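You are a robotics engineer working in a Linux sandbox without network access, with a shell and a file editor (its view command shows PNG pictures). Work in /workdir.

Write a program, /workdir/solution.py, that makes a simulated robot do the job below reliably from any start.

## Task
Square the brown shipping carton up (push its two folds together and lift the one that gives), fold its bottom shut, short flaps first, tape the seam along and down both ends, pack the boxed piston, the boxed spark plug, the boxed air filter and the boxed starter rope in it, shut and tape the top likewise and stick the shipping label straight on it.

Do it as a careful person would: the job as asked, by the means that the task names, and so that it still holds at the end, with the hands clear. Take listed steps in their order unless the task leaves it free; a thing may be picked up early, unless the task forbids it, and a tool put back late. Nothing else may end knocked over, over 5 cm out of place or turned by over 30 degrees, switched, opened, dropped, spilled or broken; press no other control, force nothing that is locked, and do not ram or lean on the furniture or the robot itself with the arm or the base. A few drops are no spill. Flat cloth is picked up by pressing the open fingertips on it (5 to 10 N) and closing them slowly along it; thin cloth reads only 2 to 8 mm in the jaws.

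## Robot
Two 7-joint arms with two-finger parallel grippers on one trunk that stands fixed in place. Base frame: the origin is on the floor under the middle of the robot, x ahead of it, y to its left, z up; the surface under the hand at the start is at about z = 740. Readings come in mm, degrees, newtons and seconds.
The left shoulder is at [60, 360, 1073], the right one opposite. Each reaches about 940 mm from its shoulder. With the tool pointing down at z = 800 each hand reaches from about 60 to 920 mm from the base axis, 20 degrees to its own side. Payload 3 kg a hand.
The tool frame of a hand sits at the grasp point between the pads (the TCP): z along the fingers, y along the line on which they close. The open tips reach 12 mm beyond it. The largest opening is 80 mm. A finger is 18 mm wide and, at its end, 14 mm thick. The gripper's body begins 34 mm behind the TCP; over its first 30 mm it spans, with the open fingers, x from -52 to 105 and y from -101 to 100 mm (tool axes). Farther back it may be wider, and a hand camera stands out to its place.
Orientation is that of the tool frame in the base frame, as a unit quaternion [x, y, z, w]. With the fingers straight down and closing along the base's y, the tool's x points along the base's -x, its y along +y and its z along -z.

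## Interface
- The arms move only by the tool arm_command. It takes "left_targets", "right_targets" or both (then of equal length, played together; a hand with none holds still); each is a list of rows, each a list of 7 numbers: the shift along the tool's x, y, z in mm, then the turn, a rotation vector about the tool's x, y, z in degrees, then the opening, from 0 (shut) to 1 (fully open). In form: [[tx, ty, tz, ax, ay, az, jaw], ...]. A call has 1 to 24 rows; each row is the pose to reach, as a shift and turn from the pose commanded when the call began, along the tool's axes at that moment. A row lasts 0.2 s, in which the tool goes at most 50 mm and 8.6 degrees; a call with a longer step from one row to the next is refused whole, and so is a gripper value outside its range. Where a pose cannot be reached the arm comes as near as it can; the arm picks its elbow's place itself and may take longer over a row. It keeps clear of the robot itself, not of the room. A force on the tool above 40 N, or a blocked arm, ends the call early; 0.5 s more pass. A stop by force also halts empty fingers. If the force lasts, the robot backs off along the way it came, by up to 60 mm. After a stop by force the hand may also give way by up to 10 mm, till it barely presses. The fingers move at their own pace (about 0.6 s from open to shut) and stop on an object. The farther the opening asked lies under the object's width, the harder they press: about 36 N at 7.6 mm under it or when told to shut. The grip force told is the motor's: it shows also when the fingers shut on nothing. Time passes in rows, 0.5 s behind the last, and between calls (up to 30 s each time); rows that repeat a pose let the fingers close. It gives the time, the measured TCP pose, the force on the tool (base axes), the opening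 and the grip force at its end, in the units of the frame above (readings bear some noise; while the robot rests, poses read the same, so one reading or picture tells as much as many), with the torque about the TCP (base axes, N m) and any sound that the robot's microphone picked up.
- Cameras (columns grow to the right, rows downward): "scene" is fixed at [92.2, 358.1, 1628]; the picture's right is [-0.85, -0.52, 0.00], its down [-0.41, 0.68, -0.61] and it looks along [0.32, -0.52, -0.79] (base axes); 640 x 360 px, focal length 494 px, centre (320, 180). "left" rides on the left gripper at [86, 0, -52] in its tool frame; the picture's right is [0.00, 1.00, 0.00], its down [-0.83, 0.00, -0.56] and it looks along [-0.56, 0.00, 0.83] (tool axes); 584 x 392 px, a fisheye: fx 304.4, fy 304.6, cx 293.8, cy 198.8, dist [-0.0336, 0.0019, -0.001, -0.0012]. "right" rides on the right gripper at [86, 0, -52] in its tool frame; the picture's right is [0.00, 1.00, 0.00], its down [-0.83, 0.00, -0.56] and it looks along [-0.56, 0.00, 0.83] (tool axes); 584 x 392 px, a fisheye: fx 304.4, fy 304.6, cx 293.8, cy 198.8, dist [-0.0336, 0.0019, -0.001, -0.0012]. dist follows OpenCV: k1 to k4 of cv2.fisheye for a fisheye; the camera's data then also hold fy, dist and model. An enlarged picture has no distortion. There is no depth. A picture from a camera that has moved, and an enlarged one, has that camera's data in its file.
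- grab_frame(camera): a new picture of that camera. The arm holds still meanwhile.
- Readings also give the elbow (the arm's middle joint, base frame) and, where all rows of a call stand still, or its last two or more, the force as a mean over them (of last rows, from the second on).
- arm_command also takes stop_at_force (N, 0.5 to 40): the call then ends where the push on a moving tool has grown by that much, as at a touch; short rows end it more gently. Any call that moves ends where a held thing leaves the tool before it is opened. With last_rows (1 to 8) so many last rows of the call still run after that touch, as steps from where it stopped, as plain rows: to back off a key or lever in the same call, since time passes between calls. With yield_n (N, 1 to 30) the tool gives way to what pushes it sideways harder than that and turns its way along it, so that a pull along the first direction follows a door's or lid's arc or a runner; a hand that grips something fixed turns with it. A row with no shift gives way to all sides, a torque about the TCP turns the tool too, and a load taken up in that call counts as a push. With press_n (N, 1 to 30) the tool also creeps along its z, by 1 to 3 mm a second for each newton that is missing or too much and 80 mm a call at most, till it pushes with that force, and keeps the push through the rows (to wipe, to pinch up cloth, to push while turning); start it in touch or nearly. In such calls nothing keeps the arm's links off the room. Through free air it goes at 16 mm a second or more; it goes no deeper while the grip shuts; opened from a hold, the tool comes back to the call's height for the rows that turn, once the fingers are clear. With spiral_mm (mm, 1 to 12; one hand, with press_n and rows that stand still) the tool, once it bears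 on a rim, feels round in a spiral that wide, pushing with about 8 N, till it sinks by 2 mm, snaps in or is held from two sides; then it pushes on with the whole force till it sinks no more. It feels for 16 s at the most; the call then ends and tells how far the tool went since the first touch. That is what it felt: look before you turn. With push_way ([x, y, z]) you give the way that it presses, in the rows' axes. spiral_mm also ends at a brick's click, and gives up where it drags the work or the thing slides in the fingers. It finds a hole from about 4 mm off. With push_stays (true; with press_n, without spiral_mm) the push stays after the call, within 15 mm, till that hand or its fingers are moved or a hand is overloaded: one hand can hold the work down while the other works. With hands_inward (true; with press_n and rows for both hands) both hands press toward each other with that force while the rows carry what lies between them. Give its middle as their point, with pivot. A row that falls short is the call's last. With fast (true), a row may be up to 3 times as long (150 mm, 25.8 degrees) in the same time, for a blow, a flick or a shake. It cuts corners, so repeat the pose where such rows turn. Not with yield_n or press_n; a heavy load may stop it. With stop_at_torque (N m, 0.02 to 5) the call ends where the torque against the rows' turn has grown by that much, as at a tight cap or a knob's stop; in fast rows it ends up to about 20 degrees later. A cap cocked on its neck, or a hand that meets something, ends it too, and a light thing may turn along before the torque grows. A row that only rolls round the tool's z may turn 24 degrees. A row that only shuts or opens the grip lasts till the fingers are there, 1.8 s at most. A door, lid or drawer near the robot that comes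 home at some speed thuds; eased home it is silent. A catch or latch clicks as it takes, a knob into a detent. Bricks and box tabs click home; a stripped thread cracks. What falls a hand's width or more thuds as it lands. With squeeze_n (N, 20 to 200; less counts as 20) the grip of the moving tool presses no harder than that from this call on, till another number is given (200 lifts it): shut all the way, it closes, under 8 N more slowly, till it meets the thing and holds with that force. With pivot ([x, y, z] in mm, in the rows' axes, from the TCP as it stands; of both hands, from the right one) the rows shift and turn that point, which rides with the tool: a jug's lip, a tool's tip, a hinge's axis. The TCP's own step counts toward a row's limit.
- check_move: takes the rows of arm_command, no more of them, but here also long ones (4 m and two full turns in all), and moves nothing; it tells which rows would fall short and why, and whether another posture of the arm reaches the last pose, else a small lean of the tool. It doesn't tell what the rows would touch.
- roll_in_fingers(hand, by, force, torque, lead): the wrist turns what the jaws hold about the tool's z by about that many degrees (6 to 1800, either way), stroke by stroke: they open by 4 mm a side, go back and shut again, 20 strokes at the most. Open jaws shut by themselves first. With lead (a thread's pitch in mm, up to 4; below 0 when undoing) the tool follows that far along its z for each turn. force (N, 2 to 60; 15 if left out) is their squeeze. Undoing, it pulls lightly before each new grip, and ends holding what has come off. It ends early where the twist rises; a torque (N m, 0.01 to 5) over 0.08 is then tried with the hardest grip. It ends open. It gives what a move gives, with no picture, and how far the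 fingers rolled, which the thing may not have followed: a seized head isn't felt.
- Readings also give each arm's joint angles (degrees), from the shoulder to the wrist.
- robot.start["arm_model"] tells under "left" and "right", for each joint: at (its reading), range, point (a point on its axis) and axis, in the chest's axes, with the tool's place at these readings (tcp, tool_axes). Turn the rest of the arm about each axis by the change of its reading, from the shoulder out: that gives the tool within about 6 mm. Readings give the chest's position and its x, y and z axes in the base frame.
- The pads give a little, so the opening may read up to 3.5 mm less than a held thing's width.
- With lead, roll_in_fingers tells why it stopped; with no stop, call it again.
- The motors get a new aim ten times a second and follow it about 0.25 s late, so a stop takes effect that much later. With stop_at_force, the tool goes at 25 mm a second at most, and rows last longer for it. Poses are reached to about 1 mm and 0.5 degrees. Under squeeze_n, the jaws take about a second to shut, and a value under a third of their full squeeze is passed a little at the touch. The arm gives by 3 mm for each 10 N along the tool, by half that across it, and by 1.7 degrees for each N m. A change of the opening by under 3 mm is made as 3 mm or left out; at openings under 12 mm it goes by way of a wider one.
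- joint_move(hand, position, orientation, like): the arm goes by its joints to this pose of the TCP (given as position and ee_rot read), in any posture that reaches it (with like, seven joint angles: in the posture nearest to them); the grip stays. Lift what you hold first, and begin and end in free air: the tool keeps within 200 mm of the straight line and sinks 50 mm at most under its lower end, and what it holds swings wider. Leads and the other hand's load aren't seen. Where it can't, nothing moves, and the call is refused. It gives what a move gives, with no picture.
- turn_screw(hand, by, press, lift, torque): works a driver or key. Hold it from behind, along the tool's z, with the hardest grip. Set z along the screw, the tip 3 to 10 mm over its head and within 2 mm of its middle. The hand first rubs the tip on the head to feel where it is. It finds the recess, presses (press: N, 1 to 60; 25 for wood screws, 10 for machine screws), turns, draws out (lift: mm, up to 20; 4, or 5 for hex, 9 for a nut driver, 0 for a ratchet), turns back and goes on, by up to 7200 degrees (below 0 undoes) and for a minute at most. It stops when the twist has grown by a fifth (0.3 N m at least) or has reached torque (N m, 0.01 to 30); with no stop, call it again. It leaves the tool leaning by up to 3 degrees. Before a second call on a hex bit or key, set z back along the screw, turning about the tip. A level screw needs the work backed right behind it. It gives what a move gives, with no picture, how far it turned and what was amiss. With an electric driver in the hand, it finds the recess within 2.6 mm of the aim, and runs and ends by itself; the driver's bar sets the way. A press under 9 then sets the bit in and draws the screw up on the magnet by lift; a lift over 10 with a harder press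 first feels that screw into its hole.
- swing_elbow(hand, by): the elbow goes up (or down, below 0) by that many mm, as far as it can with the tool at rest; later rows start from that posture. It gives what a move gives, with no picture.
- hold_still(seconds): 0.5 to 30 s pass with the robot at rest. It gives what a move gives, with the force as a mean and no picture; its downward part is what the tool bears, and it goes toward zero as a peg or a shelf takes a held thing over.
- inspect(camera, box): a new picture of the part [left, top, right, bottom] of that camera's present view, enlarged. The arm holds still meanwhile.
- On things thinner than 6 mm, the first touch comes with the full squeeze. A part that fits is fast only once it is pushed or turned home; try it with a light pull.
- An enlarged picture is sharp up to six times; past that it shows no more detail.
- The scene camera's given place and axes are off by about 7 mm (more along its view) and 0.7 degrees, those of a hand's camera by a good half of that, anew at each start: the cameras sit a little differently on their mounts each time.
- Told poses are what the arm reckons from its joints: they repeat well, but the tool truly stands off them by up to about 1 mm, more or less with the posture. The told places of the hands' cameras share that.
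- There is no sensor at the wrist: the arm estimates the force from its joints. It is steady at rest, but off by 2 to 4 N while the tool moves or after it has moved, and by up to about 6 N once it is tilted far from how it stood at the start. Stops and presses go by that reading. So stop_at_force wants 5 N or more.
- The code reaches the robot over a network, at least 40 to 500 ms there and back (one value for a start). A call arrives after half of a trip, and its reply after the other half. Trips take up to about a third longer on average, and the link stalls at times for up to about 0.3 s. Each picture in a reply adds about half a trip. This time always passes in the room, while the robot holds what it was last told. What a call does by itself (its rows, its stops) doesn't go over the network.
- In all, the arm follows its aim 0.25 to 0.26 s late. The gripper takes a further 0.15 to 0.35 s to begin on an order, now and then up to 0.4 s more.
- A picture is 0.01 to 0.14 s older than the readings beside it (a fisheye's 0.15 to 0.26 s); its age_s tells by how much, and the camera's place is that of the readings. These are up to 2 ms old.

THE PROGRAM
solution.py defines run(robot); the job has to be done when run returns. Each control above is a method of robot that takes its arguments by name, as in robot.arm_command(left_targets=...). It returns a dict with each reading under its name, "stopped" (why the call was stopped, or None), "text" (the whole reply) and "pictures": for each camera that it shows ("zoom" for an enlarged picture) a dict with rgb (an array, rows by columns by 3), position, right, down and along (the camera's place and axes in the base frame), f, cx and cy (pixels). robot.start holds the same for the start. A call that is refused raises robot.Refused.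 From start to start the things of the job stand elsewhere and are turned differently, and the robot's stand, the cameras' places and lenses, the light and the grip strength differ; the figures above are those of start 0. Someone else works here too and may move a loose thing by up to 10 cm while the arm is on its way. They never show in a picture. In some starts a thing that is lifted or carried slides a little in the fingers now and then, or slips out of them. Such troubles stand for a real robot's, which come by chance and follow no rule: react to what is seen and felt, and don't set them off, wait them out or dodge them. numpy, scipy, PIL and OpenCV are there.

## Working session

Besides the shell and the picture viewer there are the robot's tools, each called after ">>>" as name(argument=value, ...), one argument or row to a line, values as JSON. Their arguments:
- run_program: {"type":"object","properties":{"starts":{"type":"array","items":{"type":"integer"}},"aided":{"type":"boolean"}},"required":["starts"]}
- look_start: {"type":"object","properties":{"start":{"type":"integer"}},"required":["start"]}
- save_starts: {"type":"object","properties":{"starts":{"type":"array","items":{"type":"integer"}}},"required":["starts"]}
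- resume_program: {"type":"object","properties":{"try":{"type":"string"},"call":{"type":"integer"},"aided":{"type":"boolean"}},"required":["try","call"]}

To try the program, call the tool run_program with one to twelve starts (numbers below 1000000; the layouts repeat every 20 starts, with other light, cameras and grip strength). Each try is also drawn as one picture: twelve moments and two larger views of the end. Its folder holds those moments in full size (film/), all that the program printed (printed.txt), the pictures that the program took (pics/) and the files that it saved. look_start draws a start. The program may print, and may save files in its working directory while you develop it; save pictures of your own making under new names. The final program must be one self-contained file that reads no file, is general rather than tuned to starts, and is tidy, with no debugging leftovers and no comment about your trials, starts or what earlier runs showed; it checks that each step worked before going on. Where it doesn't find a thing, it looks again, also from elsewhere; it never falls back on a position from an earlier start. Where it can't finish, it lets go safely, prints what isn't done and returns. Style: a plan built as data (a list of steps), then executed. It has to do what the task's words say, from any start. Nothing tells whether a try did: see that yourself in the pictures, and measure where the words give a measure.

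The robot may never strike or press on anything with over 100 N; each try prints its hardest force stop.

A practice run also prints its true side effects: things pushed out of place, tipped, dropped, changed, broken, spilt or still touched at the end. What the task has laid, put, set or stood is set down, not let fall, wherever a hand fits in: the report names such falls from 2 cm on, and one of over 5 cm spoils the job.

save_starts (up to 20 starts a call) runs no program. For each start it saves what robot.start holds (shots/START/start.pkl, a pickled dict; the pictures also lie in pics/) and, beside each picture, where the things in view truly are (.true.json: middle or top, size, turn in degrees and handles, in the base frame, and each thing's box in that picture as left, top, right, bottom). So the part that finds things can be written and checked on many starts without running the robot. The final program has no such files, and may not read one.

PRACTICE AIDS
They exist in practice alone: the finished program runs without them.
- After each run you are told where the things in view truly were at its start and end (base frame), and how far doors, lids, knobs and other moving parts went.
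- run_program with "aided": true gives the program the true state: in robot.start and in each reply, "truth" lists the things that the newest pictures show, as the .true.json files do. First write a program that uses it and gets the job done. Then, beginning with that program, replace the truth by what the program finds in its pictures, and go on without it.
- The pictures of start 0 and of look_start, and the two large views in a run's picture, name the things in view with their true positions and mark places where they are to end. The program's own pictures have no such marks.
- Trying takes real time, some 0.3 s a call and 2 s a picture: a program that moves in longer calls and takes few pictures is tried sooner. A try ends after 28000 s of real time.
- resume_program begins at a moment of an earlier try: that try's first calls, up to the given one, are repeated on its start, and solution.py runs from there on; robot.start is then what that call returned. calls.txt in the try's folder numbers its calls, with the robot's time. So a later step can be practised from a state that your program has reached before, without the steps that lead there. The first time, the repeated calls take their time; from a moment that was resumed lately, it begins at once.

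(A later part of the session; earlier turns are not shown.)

>>> run_program(
  starts=[319,312,218,302,307,311],
  aided=true,
)

```text
start 319: the program ran to its end; ended at 1151 s after 541 calls; force stops 0; side effects: none; picture: runs/061_start319/film.png
truly, at the start (base frame, mm): brown shipping carton middle [625.0, -93.0, 742.0], turned -107.0 degrees; boxed piston middle [496.0, 129.0, 768.0], turned 58.0 degrees; brown shipping carton inside top [583.0, -80.0, 828.0], turned -107.0 degrees; boxed spark plug middle [448.0, 313.0, 753.0], turned -64.0 degrees; boxed air filter middle [547.0, 309.0, 757.0], turned 109.0 degrees; boxed starter rope middle [579.0, 135.0, 755.0], turned -175.0 degrees; shipping label middle [676.0, 149.0, 815.0], turned -105.0 degrees; brown shipping carton back wall middle [576.0, -255.0, 752.0], turned to 178.0 degrees (shut 90.0, open 0.0); brown shipping carton back bottom flap middle [487.0, -228.0, 752.0], turned to 0.0 degrees (shut 90.0, open 0.0); brown shipping carton left wall middle [635.0, -59.0, 749.0], turned to 2.0 degrees (shut 90.0, open 0.0); brown shipping carton front bottom flap middle [535.0, -66.0, 742.0], turned to 0.0 degrees (shut 90.0, open 0.0); brown shipping carton left bottom flap middle [549.0, -33.0, 749.0], turned to 0.0 degrees (shut 90.0, open 0.0); brown shipping carton back top flap middle [666.0, -282.0, 752.0], turned to 0.0 degrees (shut 90.0, open 0.0); brown shipping carton right bottom flap middle [480.0, -263.0, 745.0], turned to -0.0 degrees (shut 90.0, open 0.0); brown shipping carton front top flap middle [715.0, -119.0, 742.0], turned to 0.0 degrees (shut 90.0, open 0.0); brown shipping carton left top flap middle [721.0, -85.0, 749.0], turned to 0.0 degrees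 (shut 90.0, open 0.0)
truly, at the end (base frame, mm): brown shipping carton middle [589.0, -237.0, 792.0], turned -125.0 degrees; shipping label middle [482.0, -168.0, 845.0], turned 145.0 degrees; brown shipping carton right top flap middle [471.0, -253.0, 839.0], turned to 89.9 degrees (shut 90.0, open 0.0); red tape gun middle [597.0, -510.0, 769.0], turned 2.0 degrees; brown shipping carton right wall middle [447.0, -289.0, 792.0], turned to 88.7 degrees (shut 90.0, open 0.0); brown shipping carton front top flap middle [554.0, -212.0, 843.0], turned to 90.2 degrees (shut 90.0, open 0.0)
truly, parts that move: brown shipping carton back wall turns from 90 (shut) to 0 (open) degrees: 178 at the start, 45 to 178 on the way, 91.3 at the end; brown shipping carton back bottom flap turns from 90 (shut) to 0 (open) degrees: 0 at the start, -1.5 to 90.3 on the way, 90 at the end; brown shipping carton left wall turns from 90 (shut) to 0 (open) degrees: 2 at the start, 2 to 135 on the way, 88.7 at the end; brown shipping carton front bottom flap turns from 90 (shut) to 0 (open) degrees: 0 at the start, -1.5 to 90.3 on the way, 90 at the end; brown shipping carton left bottom flap turns from 90 (shut) to 0 (open) degrees: 0 at the start, -0.1 to 156.8 on the way, 89.7 at the end; brown shipping carton back top flap turns from 90 (shut) to 0 (open) degrees: 0 at the start, -3.1 to 90.3 on the way, 90.2 at the end; brown shipping carton right bottom flap turns from 90 (shut) to 0 (open) degrees: -0 at the start, -0 to 147.8 on the way, 89.8 at the end; brown shipping carton front top flap turns from 90 (shut) to 0 (open) degrees: 0 at the start, -2.1 to 90.3 on the way, 90.2 at the end
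Trying to stand the carton bottom up: stopped in row 6 (left hand): the arm was blocked; the commanded pose is now the measured one.
Trying to stand the carton bottom up: the carton is not to be seen.
done

start 312: the program ran to its end; ended at 670 s after 314 calls; force stops 0; side effects: none; picture: runs/061_start312/film.png
truly, at the start (base frame, mm): brown shipping carton middle [526.0, -108.0, 742.0], turned -63.0 degrees; boxed piston middle [702.0, 282.0, 768.0], turned 49.0 degrees; brown shipping carton inside top [486.0, -128.0, 828.0], turned -63.0 degrees; boxed spark plug middle [425.0, 104.0, 753.0], turned 106.0 degrees; boxed air filter middle [627.0, 197.0, 757.0], turned -174.0 degrees; boxed starter rope middle [506.0, 104.0, 755.0], turned 100.0 degrees; shipping label middle [733.0, 150.0, 815.0], turned -77.0 degrees; brown shipping carton back wall middle [602.0, -260.0, 752.0], turned to 178.0 degrees (shut 90.0, open 0.0); brown shipping carton back top flap middle [686.0, -218.0, 752.0], turned to 0.0 degrees (shut 90.0, open 0.0); brown shipping carton front top flap middle [610.0, -66.0, 742.0], turned to 0.0 degrees (shut 90.0, open 0.0); brown shipping carton back bottom flap middle [519.0, -302.0, 752.0], turned to 0.0 degrees (shut 90.0, open 0.0); brown shipping carton left top flap middle [591.0, -36.0, 749.0], turned to 0.0 degrees (shut 90.0, open 0.0); brown shipping carton left wall middle [510.0, -77.0, 749.0], turned to 2.0 degrees (shut 90.0, open 0.0); brown shipping carton front bottom flap middle [442.0, -150.0, 742.0], turned to 0.0 degrees (shut 90.0, open 0.0); brown shipping carton left bottom flap middle [430.0, -117.0, 749.0], turned to 0.0 degrees (shut 90.0, open 0.0); carton leaflet middle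 [927.0, -217.0, 873.0], turned -93.0 degrees
truly, at the end (base frame, mm): brown shipping carton middle [351.0, -293.0, 876.0], turned -110.0 degrees; boxed piston middle [702.0, 282.0, 768.0], turned 49.0 degrees; brown shipping carton inside top [432.0, -323.0, 921.0], turned -110.0 degrees; boxed spark plug middle [425.0, 104.0, 753.0], turned 106.0 degrees; boxed air filter middle [627.0, 197.0, 757.0], turned -174.0 degrees; boxed starter rope middle [506.0, 104.0, 755.0], turned 100.0 degrees; shipping label middle [733.0, 150.0, 815.0], turned -77.0 degrees; brown shipping carton right bottom flap middle [405.0, -400.0, 923.0], turned to 90.0 degrees (shut 90.0, open 0.0); brown shipping carton right wall middle [389.0, -440.0, 876.0], turned to 87.8 degrees (shut 90.0, open 0.0); brown shipping carton back bottom flap middle [471.0, -344.0, 927.0], turned to 90.1 degrees (shut 90.0, open 0.0); brown shipping carton front bottom flap middle [391.0, -308.0, 927.0], turned to 90.2 degrees (shut 90.0, open 0.0); brown shipping carton back wall middle [511.0, -359.0, 876.0], turned to 92.2 degrees (shut 90.0, open 0.0); brown shipping carton left bottom flap middle [457.0, -252.0, 923.0], turned to 90.0 degrees (shut 90.0, open 0.0); brown shipping carton right top flap middle [388.0, -440.0, 787.0], turned to 0.0 degrees (shut 90.0, open 0.0); brown shipping carton back top flap middle [512.0, -359.0, 783.0], turned to -0.6 degrees (shut 90.0, open 0.0); brown shipping carton left wall middle [474.0, -212.0, 876.0], turned to 87.8 degrees (shut 90.0, open 0.0)
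truly, parts that move: brown shipping carton back wall turns from 90 (shut) to 0 (open) degrees: 178 at the start, 45 to 178 on the way, 92.2 at the end; brown shipping carton back top flap turns from 90 (shut) to 0 (open) degrees: 0 at the start, -2.6 to 6.4 on the way, -0.6 at the end; brown shipping carton front top flap turns from 90 (shut) to 0 (open) degrees: 0 at the start, -2.5 to 5.1 on the way, 0.9 at the end; brown shipping carton back bottom flap turns from 90 (shut) to 0 (open) degrees: 0 at the start, -1.4 to 90.3 on the way, 90.1 at the end; brown shipping carton left top flap turns from 90 (shut) to 0 (open) degrees: 0 at the start, 0 to 0 on the way, -0 at the end; brown shipping carton left wall turns from 90 (shut) to 0 (open) degrees: 2 at the start, 2 to 135 on the way, 87.8 at the end; brown shipping carton front bottom flap turns from 90 (shut) to 0 (open) degrees: 0 at the start, -2 to 90.3 on the way, 90.2 at the end; brown shipping carton left bottom flap turns from 90 (shut) to 0 (open) degrees: 0 at the start, -0.1 to 156.5 on the way, 90 at the end
Trying to tape the bottom: the roller does not meet the carton.
Trying to tape the bottom: the seam is not taped.
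Trying to tape the bottom: the right arm finds no way there.
Trying to tape the bottom: the seam is not taped.
Trying to tape the bottom: the roller does not meet the carton.
Trying to tape the bottom: the seam is not taped.
GAVE UP tape the bottom

start 218: the program ran to its end; ended at 944 s after 451 calls; force stops 0; side effects: none; picture: runs/061_start218/film.png
truly, at the start (base frame, mm): brown shipping carton middle [547.0, -132.0, 742.0], turned -78.0 degrees; boxed piston middle [510.0, 48.0, 768.0], turned 49.0 degrees; brown shipping carton inside top [504.0, -141.0, 828.0], turned -78.0 degrees; boxed spark plug middle [432.0, 210.0, 753.0], turned 66.0 degrees; boxed air filter middle [686.0, 247.0, 757.0], turned 5.0 degrees; boxed starter rope middle [636.0, 109.0, 755.0], turned -129.0 degrees; shipping label middle [752.0, 130.0, 815.0], turned -95.0 degrees; brown shipping carton back wall middle [582.0, -298.0, 752.0], turned to 178.0 degrees (shut 90.0, open 0.0); brown shipping carton back bottom flap middle [491.0, -317.0, 752.0], turned to 0.0 degrees (shut 90.0, open 0.0); brown shipping carton back top flap middle [674.0, -278.0, 752.0], turned to 0.0 degrees (shut 90.0, open 0.0); label feeder middle [778.0, 127.0, 777.0], turned -95.0 degrees; red tape gun middle [594.0, -506.0, 769.0], turned 2.0 degrees; brown shipping carton front bottom flap middle [455.0, -151.0, 742.0], turned to 0.0 degrees (shut 90.0, open 0.0); brown shipping carton left wall middle [540.0, -97.0, 749.0], turned to 2.0 degrees (shut 90.0, open 0.0); brown shipping carton front top flap middle [639.0, -112.0, 742.0], turned to 0.0 degrees (shut 90.0, open 0.0); brown shipping carton left bottom flap middle [452.0, -116.0, 749.0], turned to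 0.0 degrees (shut 90.0, open 0.0)
truly, at the end (base frame, mm): brown shipping carton middle [584.0, -235.0, 792.0], turned -125.0 degrees; boxed air filter middle [548.0, -204.0, 786.0], turned -34.0 degrees; boxed starter rope middle [485.0, -158.0, 816.0], turned 52.0 degrees; shipping label middle [752.0, 130.0, 815.0], turned -95.0 degrees; brown shipping carton right top flap middle [468.0, -250.0, 841.0], turned to 86.9 degrees (shut 90.0, open 0.0); brown shipping carton right wall middle [443.0, -285.0, 792.0], turned to 90.0 degrees (shut 90.0, open 0.0); brown shipping carton front top flap middle [559.0, -218.0, 874.0], turned to 43.7 degrees (shut 90.0, open 0.0); red tape gun middle [555.0, -686.0, 767.0], turned -14.0 degrees; brown shipping carton back top flap middle [466.0, -153.0, 874.0], turned to 43.7 degrees (shut 90.0, open 0.0)
truly, parts that move: brown shipping carton back wall turns from 90 (shut) to 0 (open) degrees: 178 at the start, 45 to 178 on the way, 90 at the end; brown shipping carton back bottom flap turns from 90 (shut) to 0 (open) degrees: 0 at the start, -1.5 to 90.3 on the way, 90 at the end; brown shipping carton back top flap turns from 90 (shut) to 0 (open) degrees: 0 at the start, -3.5 to 88.8 on the way, 43.7 at the end; brown shipping carton front bottom flap turns from 90 (shut) to 0 (open) degrees: 0 at the start, -1.9 to 90.3 on the way, 90 at the end; brown shipping carton left wall turns from 90 (shut) to 0 (open) degrees: 2 at the start, 2 to 135 on the way, 90 at the end; brown shipping carton front top flap turns from 90 (shut) to 0 (open) degrees: 0 at the start, -1.8 to 88.4 on the way, 43.7 at the end; brown shipping carton left bottom flap turns from 90 (shut) to 0 (open) degrees: 0 at the start, -0.2 to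 152.9 on the way, 89.7 at the end; brown shipping carton left top flap turns from 90 (shut) to 0 (open) degrees: 0 at the start, -0.3 to 155.8 on the way, 86.9 at the end
Trying to tape the bottom: stopped in row 16 (right hand): the held thing left the tool; the commanded pose is now the measured one.
Trying to tape the top: the tape gun is not to be seen.
Trying to tape the top: the seam is not taped.
Trying to tape the top: the tape gun is not to be seen.
Trying to tape the top: the seam is not taped.
Trying to tape the top: the tape gun is not to be seen.
Trying to tape the top: the seam is not taped.
GAVE UP tape the top

start 302: the program ran to its end; ended at 387 s after 174 calls; force stops 0; side effects: parcel gun is still touched; picture: runs/061_start302/film.png
truly, at the start (base frame, mm): brown shipping carton middle [400.0, -113.0, 742.0], turned -81.0 degrees; boxed piston middle [337.0, 72.0, 768.0], turned -147.0 degrees; brown shipping carton inside top [356.0, -120.0, 828.0], turned -81.0 degrees; boxed spark plug middle [286.0, 224.0, 753.0], turned -74.0 degrees; boxed air filter middle [413.0, 319.0, 757.0], turned -176.0 degrees; boxed starter rope middle [450.0, 114.0, 755.0], turned 18.0 degrees; shipping label middle [567.0, 167.0, 815.0], turned -97.0 degrees; carton leaflet middle [759.0, -203.0, 873.0], turned -102.0 degrees; brown shipping carton back top flap middle [519.0, -266.0, 752.0], turned to 0.0 degrees (shut 90.0, open 0.0); brown shipping carton front top flap middle [492.0, -98.0, 742.0], turned to 0.0 degrees (shut 90.0, open 0.0); brown shipping carton left top flap middle [483.0, -64.0, 749.0], turned to 0.0 degrees (shut 90.0, open 0.0); brown shipping carton back wall middle [426.0, -280.0, 752.0],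 turned to 178.0 degrees (shut 90.0, open 0.0); label feeder middle [593.0, 164.0, 777.0], turned -97.0 degrees; brown shipping carton right wall middle [432.0, -315.0, 745.0], turned to 2.0 degrees (shut 90.0, open 0.0); brown shipping carton left wall middle [394.0, -78.0, 749.0], turned to 2.0 degrees (shut 90.0, open 0.0); brown shipping carton back bottom flap middle [334.0, -295.0, 752.0], turned to 0.0 degrees (shut 90.0, open 0.0)
truly, at the end (base frame, mm): brown shipping carton middle [362.0, -166.0, 876.0], turned -109.0 degrees; boxed piston middle [337.0, 72.0, 768.0], turned -147.0 degrees; brown shipping carton inside top [444.0, -194.0, 921.0], turned -109.0 degrees; boxed spark plug middle [286.0, 224.0, 753.0], turned -74.0 degrees; boxed air filter middle [413.0, 319.0, 757.0], turned -176.0 degrees; boxed starter rope middle [450.0, 114.0, 755.0], turned 18.0 degrees; shipping label middle [567.0, 167.0, 815.0], turned -97.0 degrees; red tape gun middle [442.0, -512.0, 1000.0], turned 0.0 degrees; brown shipping carton right wall middle [405.0, -311.0, 876.0], turned to 89.3 degrees (shut 90.0, open 0.0); brown shipping carton right bottom flap middle [419.0, -270.0, 925.0], turned to 87.4 degrees (shut 90.0, open 0.0); brown shipping carton right top flap middle [405.0, -310.0, 787.0], turned to 0.0 degrees (shut 90.0, open 0.0); brown shipping carton back bottom flap middle [498.0, -214.0, 958.0], turned to 43.8 degrees (shut 90.0, open 0.0); brown shipping carton back wall middle [526.0, -224.0, 876.0], turned to 90.7 degrees (shut 90.0, open 0.0); brown shipping carton front bottom flap middle [388.0, -175.0, 960.0], turned to 39.5 degrees (shut 90.0, open 0.0); brown shipping carton back top flap middle [525.0, -223.0, 783.0], turned to 1.0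 degrees (shut 90.0, open 0.0); label feeder middle [593.0, 164.0, 777.0], turned -97.0 degrees
truly, parts that move: brown shipping carton back top flap turns from 90 (shut) to 0 (open) degrees: 0 at the start, -3.3 to 6.5 on the way, 1 at the end; brown shipping carton front top flap turns from 90 (shut) to 0 (open) degrees: 0 at the start, -2.7 to 5.8 on the way, 1.3 at the end; brown shipping carton left top flap turns from 90 (shut) to 0 (open) degrees: 0 at the start, 0 to 0 on the way, -0 at the end; brown shipping carton back wall turns from 90 (shut) to 0 (open) degrees: 178 at the start, 45 to 178 on the way, 90.7 at the end; brown shipping carton right wall turns from 90 (shut) to 0 (open) degrees: 2 at the start, 2 to 135 on the way, 89.3 at the end; brown shipping carton left wall turns from 90 (shut) to 0 (open) degrees: 2 at the start, 2 to 135 on the way, 89.3 at the end; brown shipping carton back bottom flap turns from 90 (shut) to 0 (open) degrees: 0 at the start, -1.5 to 88.4 on the way, 43.8 at the end; brown shipping carton right bottom flap turns from 90 (shut) to 0 (open) degrees: -0 at the start, -0 to 154.1 on the way, 87.4 at the end
Trying to tape the bottom: stopped in row 8 (right hand): the arm was blocked (arm near the robot's body); the commanded pose is now the measured one.
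Trying to tape the bottom: the seam is not taped.
Trying to tape the bottom: out of reach.
The right hand is hindered: out of reach.
The right hand is hindered: out of reach.
GAVE UP tape the bottom

start 307: the program ran to its end; ended at 1034 s after 516 calls; force stops 0; side effects: none; picture: runs/061_start307/film.png
truly, at the start (base frame, mm): brown shipping carton middle [630.0, -45.0, 742.0], turned -90.0 degrees; boxed piston middle [482.0, 267.0, 768.0], turned -86.0 degrees; brown shipping carton inside top [585.0, -45.0, 828.0], turned -90.0 degrees; boxed spark plug middle [600.0, 364.0, 753.0], turned -82.0 degrees; boxed air filter middle [566.0, 221.0, 757.0], turned -174.0 degrees; boxed starter rope middle [736.0, 314.0, 755.0], turned 76.0 degrees; shipping label middle [770.0, 200.0, 815.0], turned -90.0 degrees; brown shipping carton back wall middle [630.0, -215.0, 752.0], turned to 178.0 degrees (shut 90.0, open 0.0); label feeder middle [796.0, 200.0, 777.0], turned -90.0 degrees; brown shipping carton back bottom flap middle [536.0, -215.0, 752.0], turned to 0.0 degrees (shut 90.0, open 0.0); brown shipping carton left wall middle [630.0, -10.0, 749.0], turned to 2.0 degrees (shut 90.0, open 0.0); brown shipping carton front bottom flap middle [536.0, -45.0, 742.0], turned to 0.0 degrees (shut 90.0, open 0.0); brown shipping carton left bottom flap middle [540.0, -10.0, 749.0], turned to 0.0 degrees (shut 90.0, open 0.0); brown shipping carton back top flap middle [724.0, -215.0, 752.0], turned to 0.0 degrees (shut 90.0, open 0.0); brown shipping carton front top flap middle [724.0, -45.0, 742.0], turned to 0.0 degrees (shut 90.0, open 0.0); brown shipping carton left top flap middle [720.0, -10.0, 749.0], turned to 0.0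 degrees (shut 90.0, open 0.0)
truly, at the end (base frame, mm): brown shipping carton middle [593.0, -229.0, 792.0], turned -127.0 degrees; shipping label middle [485.0, -155.0, 845.0], turned 143.0 degrees; brown shipping carton right top flap middle [476.0, -239.0, 839.0], turned to 89.9 degrees (shut 90.0, open 0.0); brown shipping carton right wall middle [450.0, -273.0, 792.0], turned to 89.7 degrees (shut 90.0, open 0.0); red tape gun middle [646.0, -456.0, 769.0], turned 1.0 degrees; brown shipping carton front top flap middle [559.0, -203.0, 843.0], turned to 90.2 degrees (shut 90.0, open 0.0)
truly, parts that move: brown shipping carton back wall turns from 90 (shut) to 0 (open) degrees: 178 at the start, 45 to 178 on the way, 90.3 at the end; brown shipping carton back bottom flap turns from 90 (shut) to 0 (open) degrees: 0 at the start, -1.5 to 90.3 on the way, 90 at the end; brown shipping carton left wall turns from 90 (shut) to 0 (open) degrees: 2 at the start, 2 to 135 on the way, 89.7 at the end; brown shipping carton front bottom flap turns from 90 (shut) to 0 (open) degrees: 0 at the start, -1.5 to 90.3 on the way, 90 at the end; brown shipping carton left bottom flap turns from 90 (shut) to 0 (open) degrees: 0 at the start, -0.2 to 153.9 on the way, 89.7 at the end; brown shipping carton back top flap turns from 90 (shut) to 0 (open) degrees: 0 at the start, -3.9 to 90.3 on the way, 90.2 at the end; brown shipping carton front top flap turns from 90 (shut) to 0 (open) degrees: 0 at the start, -2.2 to 90.3 on the way, 90.2 at the end; brown shipping carton left top flap turns from 90 (shut) to 0 (open) degrees: 0 at the start, -0.5 to 154.8 on the way, 89.9 at the end
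done

start 311: the program ran to its end; ended at 1086 s after 549 calls; force stops 0; side effects: none; picture: runs/061_start311/film.png
truly, at the start (base frame, mm): brown shipping carton middle [543.0, 15.0, 742.0], turned -73.0 degrees; boxed piston middle [728.0, 46.0, 768.0], turned 156.0 degrees; brown shipping carton inside top [500.0, 2.0, 828.0], turned -73.0 degrees; boxed spark plug middle [397.0, 195.0, 753.0], turned -42.0 degrees; boxed air filter middle [530.0, 336.0, 757.0], turned -47.0 degrees; boxed starter rope middle [552.0, 210.0, 755.0], turned -86.0 degrees; shipping label middle [665.0, 265.0, 815.0], turned -100.0 degrees; brown shipping carton back bottom flap middle [502.0, -174.0, 752.0], turned to 0.0 degrees (shut 90.0, open 0.0); brown shipping carton back wall middle [592.0, -147.0, 752.0], turned to 178.0 degrees (shut 90.0, open 0.0); label feeder middle [691.0, 260.0, 777.0], turned -100.0 degrees; brown shipping carton front bottom flap middle [453.0, -12.0, 742.0], turned to 0.0 degrees (shut 90.0, open 0.0); brown shipping carton left wall middle [532.0, 49.0, 749.0], turned to 2.0 degrees (shut 90.0, open 0.0); brown shipping carton left bottom flap middle [446.0, 23.0, 749.0], turned to 0.0 degrees (shut 90.0, open 0.0); brown shipping carton back top flap middle [682.0, -120.0, 752.0], turned to 0.0 degrees (shut 90.0, open 0.0); brown shipping carton left top flap middle [618.0, 75.0, 749.0], turned to 0.0 degrees (shut 90.0, open 0.0); brown shipping carton front top flap middle [632.0, 43.0, 742.0], turned to 0.0 degrees (shut 90.0, open 0.0)
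truly, at the end (base frame, mm): brown shipping carton middle [553.0, -221.0, 792.0], turned -122.0 degrees; shipping label middle [441.0, -154.0, 845.0], turned 148.0 degrees; brown shipping carton right top flap middle [436.0, -243.0, 839.0], turned to 89.9 degrees (shut 90.0, open 0.0); red tape gun middle [546.0, -409.0, 769.0], turned -1.0 degrees; brown shipping carton right wall middle [414.0, -280.0, 792.0], turned to 89.0 degrees (shut 90.0, open 0.0); brown shipping carton front top flap middle [516.0, -198.0, 843.0], turned to 90.2 degrees (shut 90.0, open 0.0); label feeder middle [691.0, 260.0, 777.0], turned -100.0 degrees
truly, parts that move: brown shipping carton back bottom flap turns from 90 (shut) to 0 (open) degrees: 0 at the start, -1.4 to 90.3 on the way, 90 at the end; brown shipping carton back wall turns from 90 (shut) to 0 (open) degrees: 178 at the start, 45 to 178 on the way, 91 at the end; brown shipping carton front bottom flap turns from 90 (shut) to 0 (open) degrees: 0 at the start, -1.7 to 90.3 on the way, 90 at the end; brown shipping carton left wall turns from 90 (shut) to 0 (open) degrees: 2 at the start, 2 to 135 on the way, 89 at the end; brown shipping carton left bottom flap turns from 90 (shut) to 0 (open) degrees: 0 at the start, -0.3 to 153.6 on the way, 89.7 at the end; brown shipping carton back top flap turns from 90 (shut) to 0 (open) degrees: 0 at the start, -3.6 to 90.3 on the way, 90.2 at the end; brown shipping carton left top flap turns from 90 (shut) to 0 (open) degrees: 0 at the start, -0.4 to 155.3 on the way, 89.9 at the end; brown shipping carton front top flap turns from 90 (shut) to 0 (open) degrees: 0 at the start, -2.1 to 90.3 on the way, 90.2 at the end
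Trying to tape the bottom: the right arm finds no way there.
Trying to tape the bottom: the seam is not taped.
done
```

```bash
cd /workdir; for s in 319 312; do echo "#### $s"; grep -v '^  \. ' runs/061_start$s/log.txt | cut -c1-230 | awk '/^== 1 /,/^== 8 /' | grep -v '^   jm' ; done
```

```text
#### 319
== 1 square the carton up [42s] #26 real 74
   v09 tube .34,1.00/.20,.90/.14,.79 [ 599.5 -174.3] 253.3  skew -88 [] |  -107 0  2s
   v10 tube .34,.99/.22,.92/.16,.78 [ 588.2 -188.1] 272.7  skew -88 [] |  -89 0  2s
   v11 tube .10,.89/.30,.68/.42,.93 [ 592.5 -256.5] 271.5 err [ 4. -6.] 0.5 skew -10 [] |  -89 0 lw=78 2s
== 2 stand the carton bottom up [154s] #65 real 207
   > #76 the left forearm leant on something, up to 42 N
   STOP #76 stopped in row 6 (left hand): the arm was blocked; the commanded pose is now the measured one
   @ ['check_standing', 'see_carton', 'park', 'ready', 'go', 'move', 'move']
PRINT Trying to stand the carton bottom up: stopped in row 6 (left hand): the arm was blocked; the commanded pose is now the measured one.
   v12 tube .08,.70/.15,.78/.18,.79 NONE  2s
   v12 tube .11,.62/.14,.57/.14,.64 NONE  2s
   v13 tube .10,.67/.11,.77/.14,.87 NONE  2s
   v13 tube .09,.71/.10,.66/.21,.58 NONE  4s
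   v14 tube .05,.52/.18,.68/.28,.80 NONE  2s
   v14 tube .14,.62/.11,.70/.19,.55 NONE  3s
   @ ['stand_up', 'see_carton', 'find']
PRINT Trying to stand the carton bottom up: the carton is not to be seen.
   v15 carton .37,1.00 [ 517.9 -186.4] 238.6 err [2.4 0.1] -0.4 skew -8 [] |  -121 90 lw=84 rw=84 0s
== 3 fold the first short bottom flap [222s] #91 real 290
   v16 carton .24,.92/.34,1.00 [ 505.3 -186.1] 241.3 err [ 2.3 -2.1] 0.3 skew -2 [107.] |  -119 90 lw=88 rb=103 rw=88 1s
== 4 fold the second short bottom flap [254s] #107 real 327
   v17 carton .25,.93/.34,1.00 [ 511.8 -187.9] 243.9 err [ 2.3 -2.4] -0.1 skew -2 [ 92. 113.] |  -116 90 lb=98 lw=88 rb=85 rw=88 1s
== 5 fold the first long bottom flap [286s] #123 real 359
   v18 carton .23,.94/.31,1.00 [ 508.  -184.8] 243.2 err [ 2.5 -0.8] -0.8 skew -1 [ 79. 103.  44.] |  -116 90 fb=44 lb=89 lw=88 rb=85 1s
== 6 fold the second long bottom flap [305s] #134 real 380
   v19 carton .25,.95/.32,1.00 [ 508.8 -187.4] 243.5 err [ 0.8 -0.9] 0.5 skew -1 [80. 96. 46. 43.] |  -117 90 bb=44 fb=44 lb=88 lw=89 rb=88 2s
== 7 tape the bottom [325s] #145 real 400
   v20 carton .25,.95/.32,1.00 [ 508.4 -187.4] 243.3 err [ 0.4 -0.9] 0.3 skew -1 [80. 92. 46. 42.] |  -117 90 bb=44 fb=44 lb=88 lw=89 rb=88 2s
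   v21 gun .75,1.00 [ 558.3 -526.8] 1.7 err [ 0.8 -2.6] -0.3 0s
   v22 gun .72,1.00 [ 552.2 -522.9] 1.3 err [-5.3  1.3] -0.7 0s
   MOVED red tape gun [ 594. -506.  769.] [595.0, -508.0, 1269.0] 2.0 1
   gun in hand (array([37. , 18.6, -0. ]), 2.0, 1)
   MOVED red tape gun [ 595. -508. 1269.] [601.0, 1.0, 1011.0] 153.0 91
   gun in hand (array([36.8, 17.7, -1.4]), 153.0, 91)
   > #178 heard: rip, rip, rip, rip
   > #180 heard: rip
   > #183 heard: rip, rip, rip, rip
   > #184 heard: rip, rip
   > #189 heard: rip
   > #192 heard: rip
   > #195 heard: snap
   MOVED red tape gun [ 601.    1. 1011.] [411.0, -379.0, 1138.0] 63.0 90
   gun in hand (array([37.3, 17.4, -0.4]), 63.0, 90)
   v23 shut_carton .26,1.00 [ 509.2 -187.3] 243.4 err [ 1.9 -2.1] -0.6 skew -1 [80. 92. 46. 42.] |  -116 90 bb=90 fb=90 lb=90 lw=88 rb=90 rw=88 0s
   v23 taped 1.0 [26. 23. 23. 22. 22. 23. 21. 23. 23. 23. 24. 24.]
   MOVED red tape gun [ 411. -379. 1138.] [595.0, -508.0, 769.0] 2.0 0
   v24 taped 1.0 [19. 17. 16. 16. 16. 17. 17. 18. 17. 18. 18. 18.]
   v25 taped 1.0 [29. 26. 25. 24. 25. 26. 26. 26. 26. 26. 24. 24.]
== 8 turn the carton upright [482s] #219 real 633
#### 312
== 1 square the carton up [44s] #26 real 77
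   v09 tube .37,1.00/.24,.94/.14,.76 [ 565.7 -182.7] 296.9  skew -88 [] |  -63 0  2s
   v10 tube .36,1.00/.23,.93/.13,.76 [ 566.  -183.2] 277.9  skew -88 [] |  -82 0  1s
   v11 tube .08,.86/.29,.75/.48,.96 [ 575.5 -250.4] 277.5 err [ 2.  -3.4] -0.5 skew -11 [] |  -82 0 lw=77 2s
== 2 stand the carton bottom up [158s] #66 real 211
   v12 carton .37,1.00 [ 514.2 -189.6] 238.0 err [-0.8  0.4] -0.0 skew 0 [] |  -122 90 lw=92 rw=92 0s
== 3 fold the first short bottom flap [196s] #80 real 251
   STOP #90 stopped in row 7 (right hand): the held thing left the tool; the commanded pose is now the measured one
   v13 carton .23,.92/.33,1.00 [ 502.5 -187.2] 241.2 err [-2.   0.3] 1.2 skew -3 [109.] |  -120 90 lw=88 rb=106 rw=88 1s
== 4 fold the second short bottom flap [229s] #97 real 287
   STOP #107 stopped in row 7 (right hand): the held thing left the tool; the commanded pose is now the measured one
   v14 carton .25,.93/.33,1.00 [ 506.2 -187.5] 243.5 err [-0.3 -0.7] -0.5 skew -2 [ 96. 109.] |  -116 90 lb=92 lw=88 rb=87 rw=88 1s
== 5 fold the first long bottom flap [260s] #114 real 323
   v15 carton .22,.94/.31,1.00 [ 501.1 -183.4] 243.0 err [0.1 1.1] -1.0 skew -2 [ 79. 101.  44.] |  -116 90 fb=44 lb=89 lw=88 rb=89 1s
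== 6 fold the second long bottom flap [280s] #125 real 346
   v16 carton .23,.95/.31,1.00 [ 502.1 -184.7] 243.3 err [-0.9  1.3] 0.3 skew -3 [80. 88. 45. 43.] |  -117 90 bb=44 fb=44 lb=89 lw=88 rb=89 2s
== 7 tape the bottom [301s] #136 real 368
   v17 carton .23,.95/.31,1.00 [ 502.2 -184.5] 243.4 err [-0.8  1.5] 0.4 skew -3 [80. 89. 46. 43.] |  -117 90 bb=44 fb=44 lb=89 lw=88 rb=89 2s
   v18 gun .75,1.00 [ 556.5 -525. ] 1.4 err [-1.  -0.9] -0.6 0s
   v19 gun .72,1.00 [ 556.9 -524.3] 1.3 err [-0.6 -0.1] -0.7 0s
   MOVED red tape gun [ 594. -506.  769.] [594.0, -507.0, 1269.0] 1.0 1
   gun in hand (array([38.2, 17.8, -0.2]), 1.0, 1)
   MOVED red tape gun [ 594. -507. 1269.] [596.0, 2.0, 1007.0] -35.0 90
   gun in hand (array([40.5, 16.9,  0.5]), -35.0, 90)
   > #166 heard: rip, rip, rip
   > #167 heard: rip
   > #172 heard: rip
   > #173 heard: rip, rip
   > #174 heard: rip, rip
   > #175 heard: rip
   > #176 heard: rip
   > #183 heard: rip
   @ ['tape', 'g', 'roll_tape', 'bear']
PRINT Trying to tape the bottom: the roller does not meet the carton.
   > #193 heard: rip
   > #195 heard: snap
   v20 shut_carton .07,.83 NONE  1s
   v20 shut_carton .29,.99 [ 471.4 -253.5] 246.1 err [-0.1  0. ] -0.9 skew -1 [80. 89. 46. 43.] |  -113 90 bb=90 fb=90 lb=90 lw=88 rb=90 1s
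   v20 taped 0.75 [23. 20. 23. 24. 26. 23. 20. 22. 23. -8. -3. -3.]
   @ ['check_taped', 'require']
PRINT Trying to tape the bottom: the seam is not taped.
   v21 carton .20,.95/.26,1.00 [ 471.4 -252.7] 245.9 err [-0.1  0.5] -1.1 skew -2 [77. 84. 46. 82.] |  -113 90 bb=90 fb=90 lb=90 lw=88 rb=90 rw=88 2s
   MOVED red tape gun [ 596.    2. 1007.] [604.0, -506.0, 769.0] 1.0 0
   v22 gun .75,1.00 [ 566.6 -525.2] 1.0 err [-0.6 -1.7] 0.0 0s
   v23 gun .72,1.00 [ 567.1 -524.3] 0.6 err [-0.1 -0.8] -0.4 0s
   MOVED red tape gun [ 604. -506.  769.] [604.0, -507.0, 1269.0] 1.0 1
   gun in hand (array([37.8, 17.9, -1.7]), 1.0, 1)
   REFUSED joint_move it found no way there; nothing moved
   REFUSED joint_move it found no way there; nothing moved
   @ ['tape', 'g', 'hold_shut', 'ready']
PRINT Trying to tape the bottom: the right arm finds no way there.
   v24 shut_carton .27,1.00 [ 471.1 -253.6] 245.7 err [-0.4 -0.4] -1.3 skew -1 [77. 84. 46. 82.] |  -113 90 bb=90 fb=90 lb=90 lw=88 rb=90 rw=88 1s
   v24 taped 0.75 [28. 25. 23. 22. 22. 21. 22. 24. 24. -8. -6. -3.]
   @ ['check_taped', 'require']
PRINT Trying to tape the bottom: the seam is not taped.
   v25 carton .20,.95/.26,1.00 [ 471.3 -253.5] 246.0 err [-0.2 -0.3] -1.0 skew -2 [77. 84. 46. 82.] |  -113 90 bb=90 fb=90 lb=90 lw=88 rb=90 rw=88 2s
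   MOVED red tape gun [ 604. -507. 1269.] [604.0, -507.0, 769.0] 1.0 0
   v26 gun .75,1.00 [ 566.1 -525.8] 0.4 err [-1.1 -1.3] -0.6 0s
   v27 gun .72,1.00 [ 566.4 -524.9] 0.0 err [-0.8 -0.4] -1.0 0s
   MOVED red tape gun [ 604. -507.  769.] [604.0, -508.0, 1270.0] 0.0 0
   gun in hand (array([38.4, 18.2, -0.3]), 0.0, 0)
   MOVED red tape gun [ 604. -508. 1270.] [556.0, -62.0, 1009.0] 174.0 90
   gun in hand (array([38.5, 17.6,  0.1]), 174.0, 90)
   > #272 heard: rip, rip, rip
   > #273 heard: rip
   > #282 heard: snap, rip
   > #283 heard: rip, rip
   > #289 heard: rip
   @ ['tape', 'g', 'roll_tape', 'bear']
PRINT Trying to tape the bottom: the roller does not meet the carton.
   > #299 heard: rip
   > #303 heard: snap
   v28 shut_carton .07,.69 NONE  1s
   v28 shut_carton .28,.99 [ 430.3 -326.6] 248.9 err [-0.7 -0.6] -1.1 skew -1 [77. 84. 46. 82.] |  -110 90 bb=90 fb=90 lb=90 lw=88 rb=90 1s
   v28 taped 0.75 [27. 22. 26. 25. 27. 27. 25. 26. 25. -6. -3. -3.]
   @ ['check_taped', 'require']
PRINT Trying to tape the bottom: the seam is not taped.
PRINT GAVE UP tape the bottom
```

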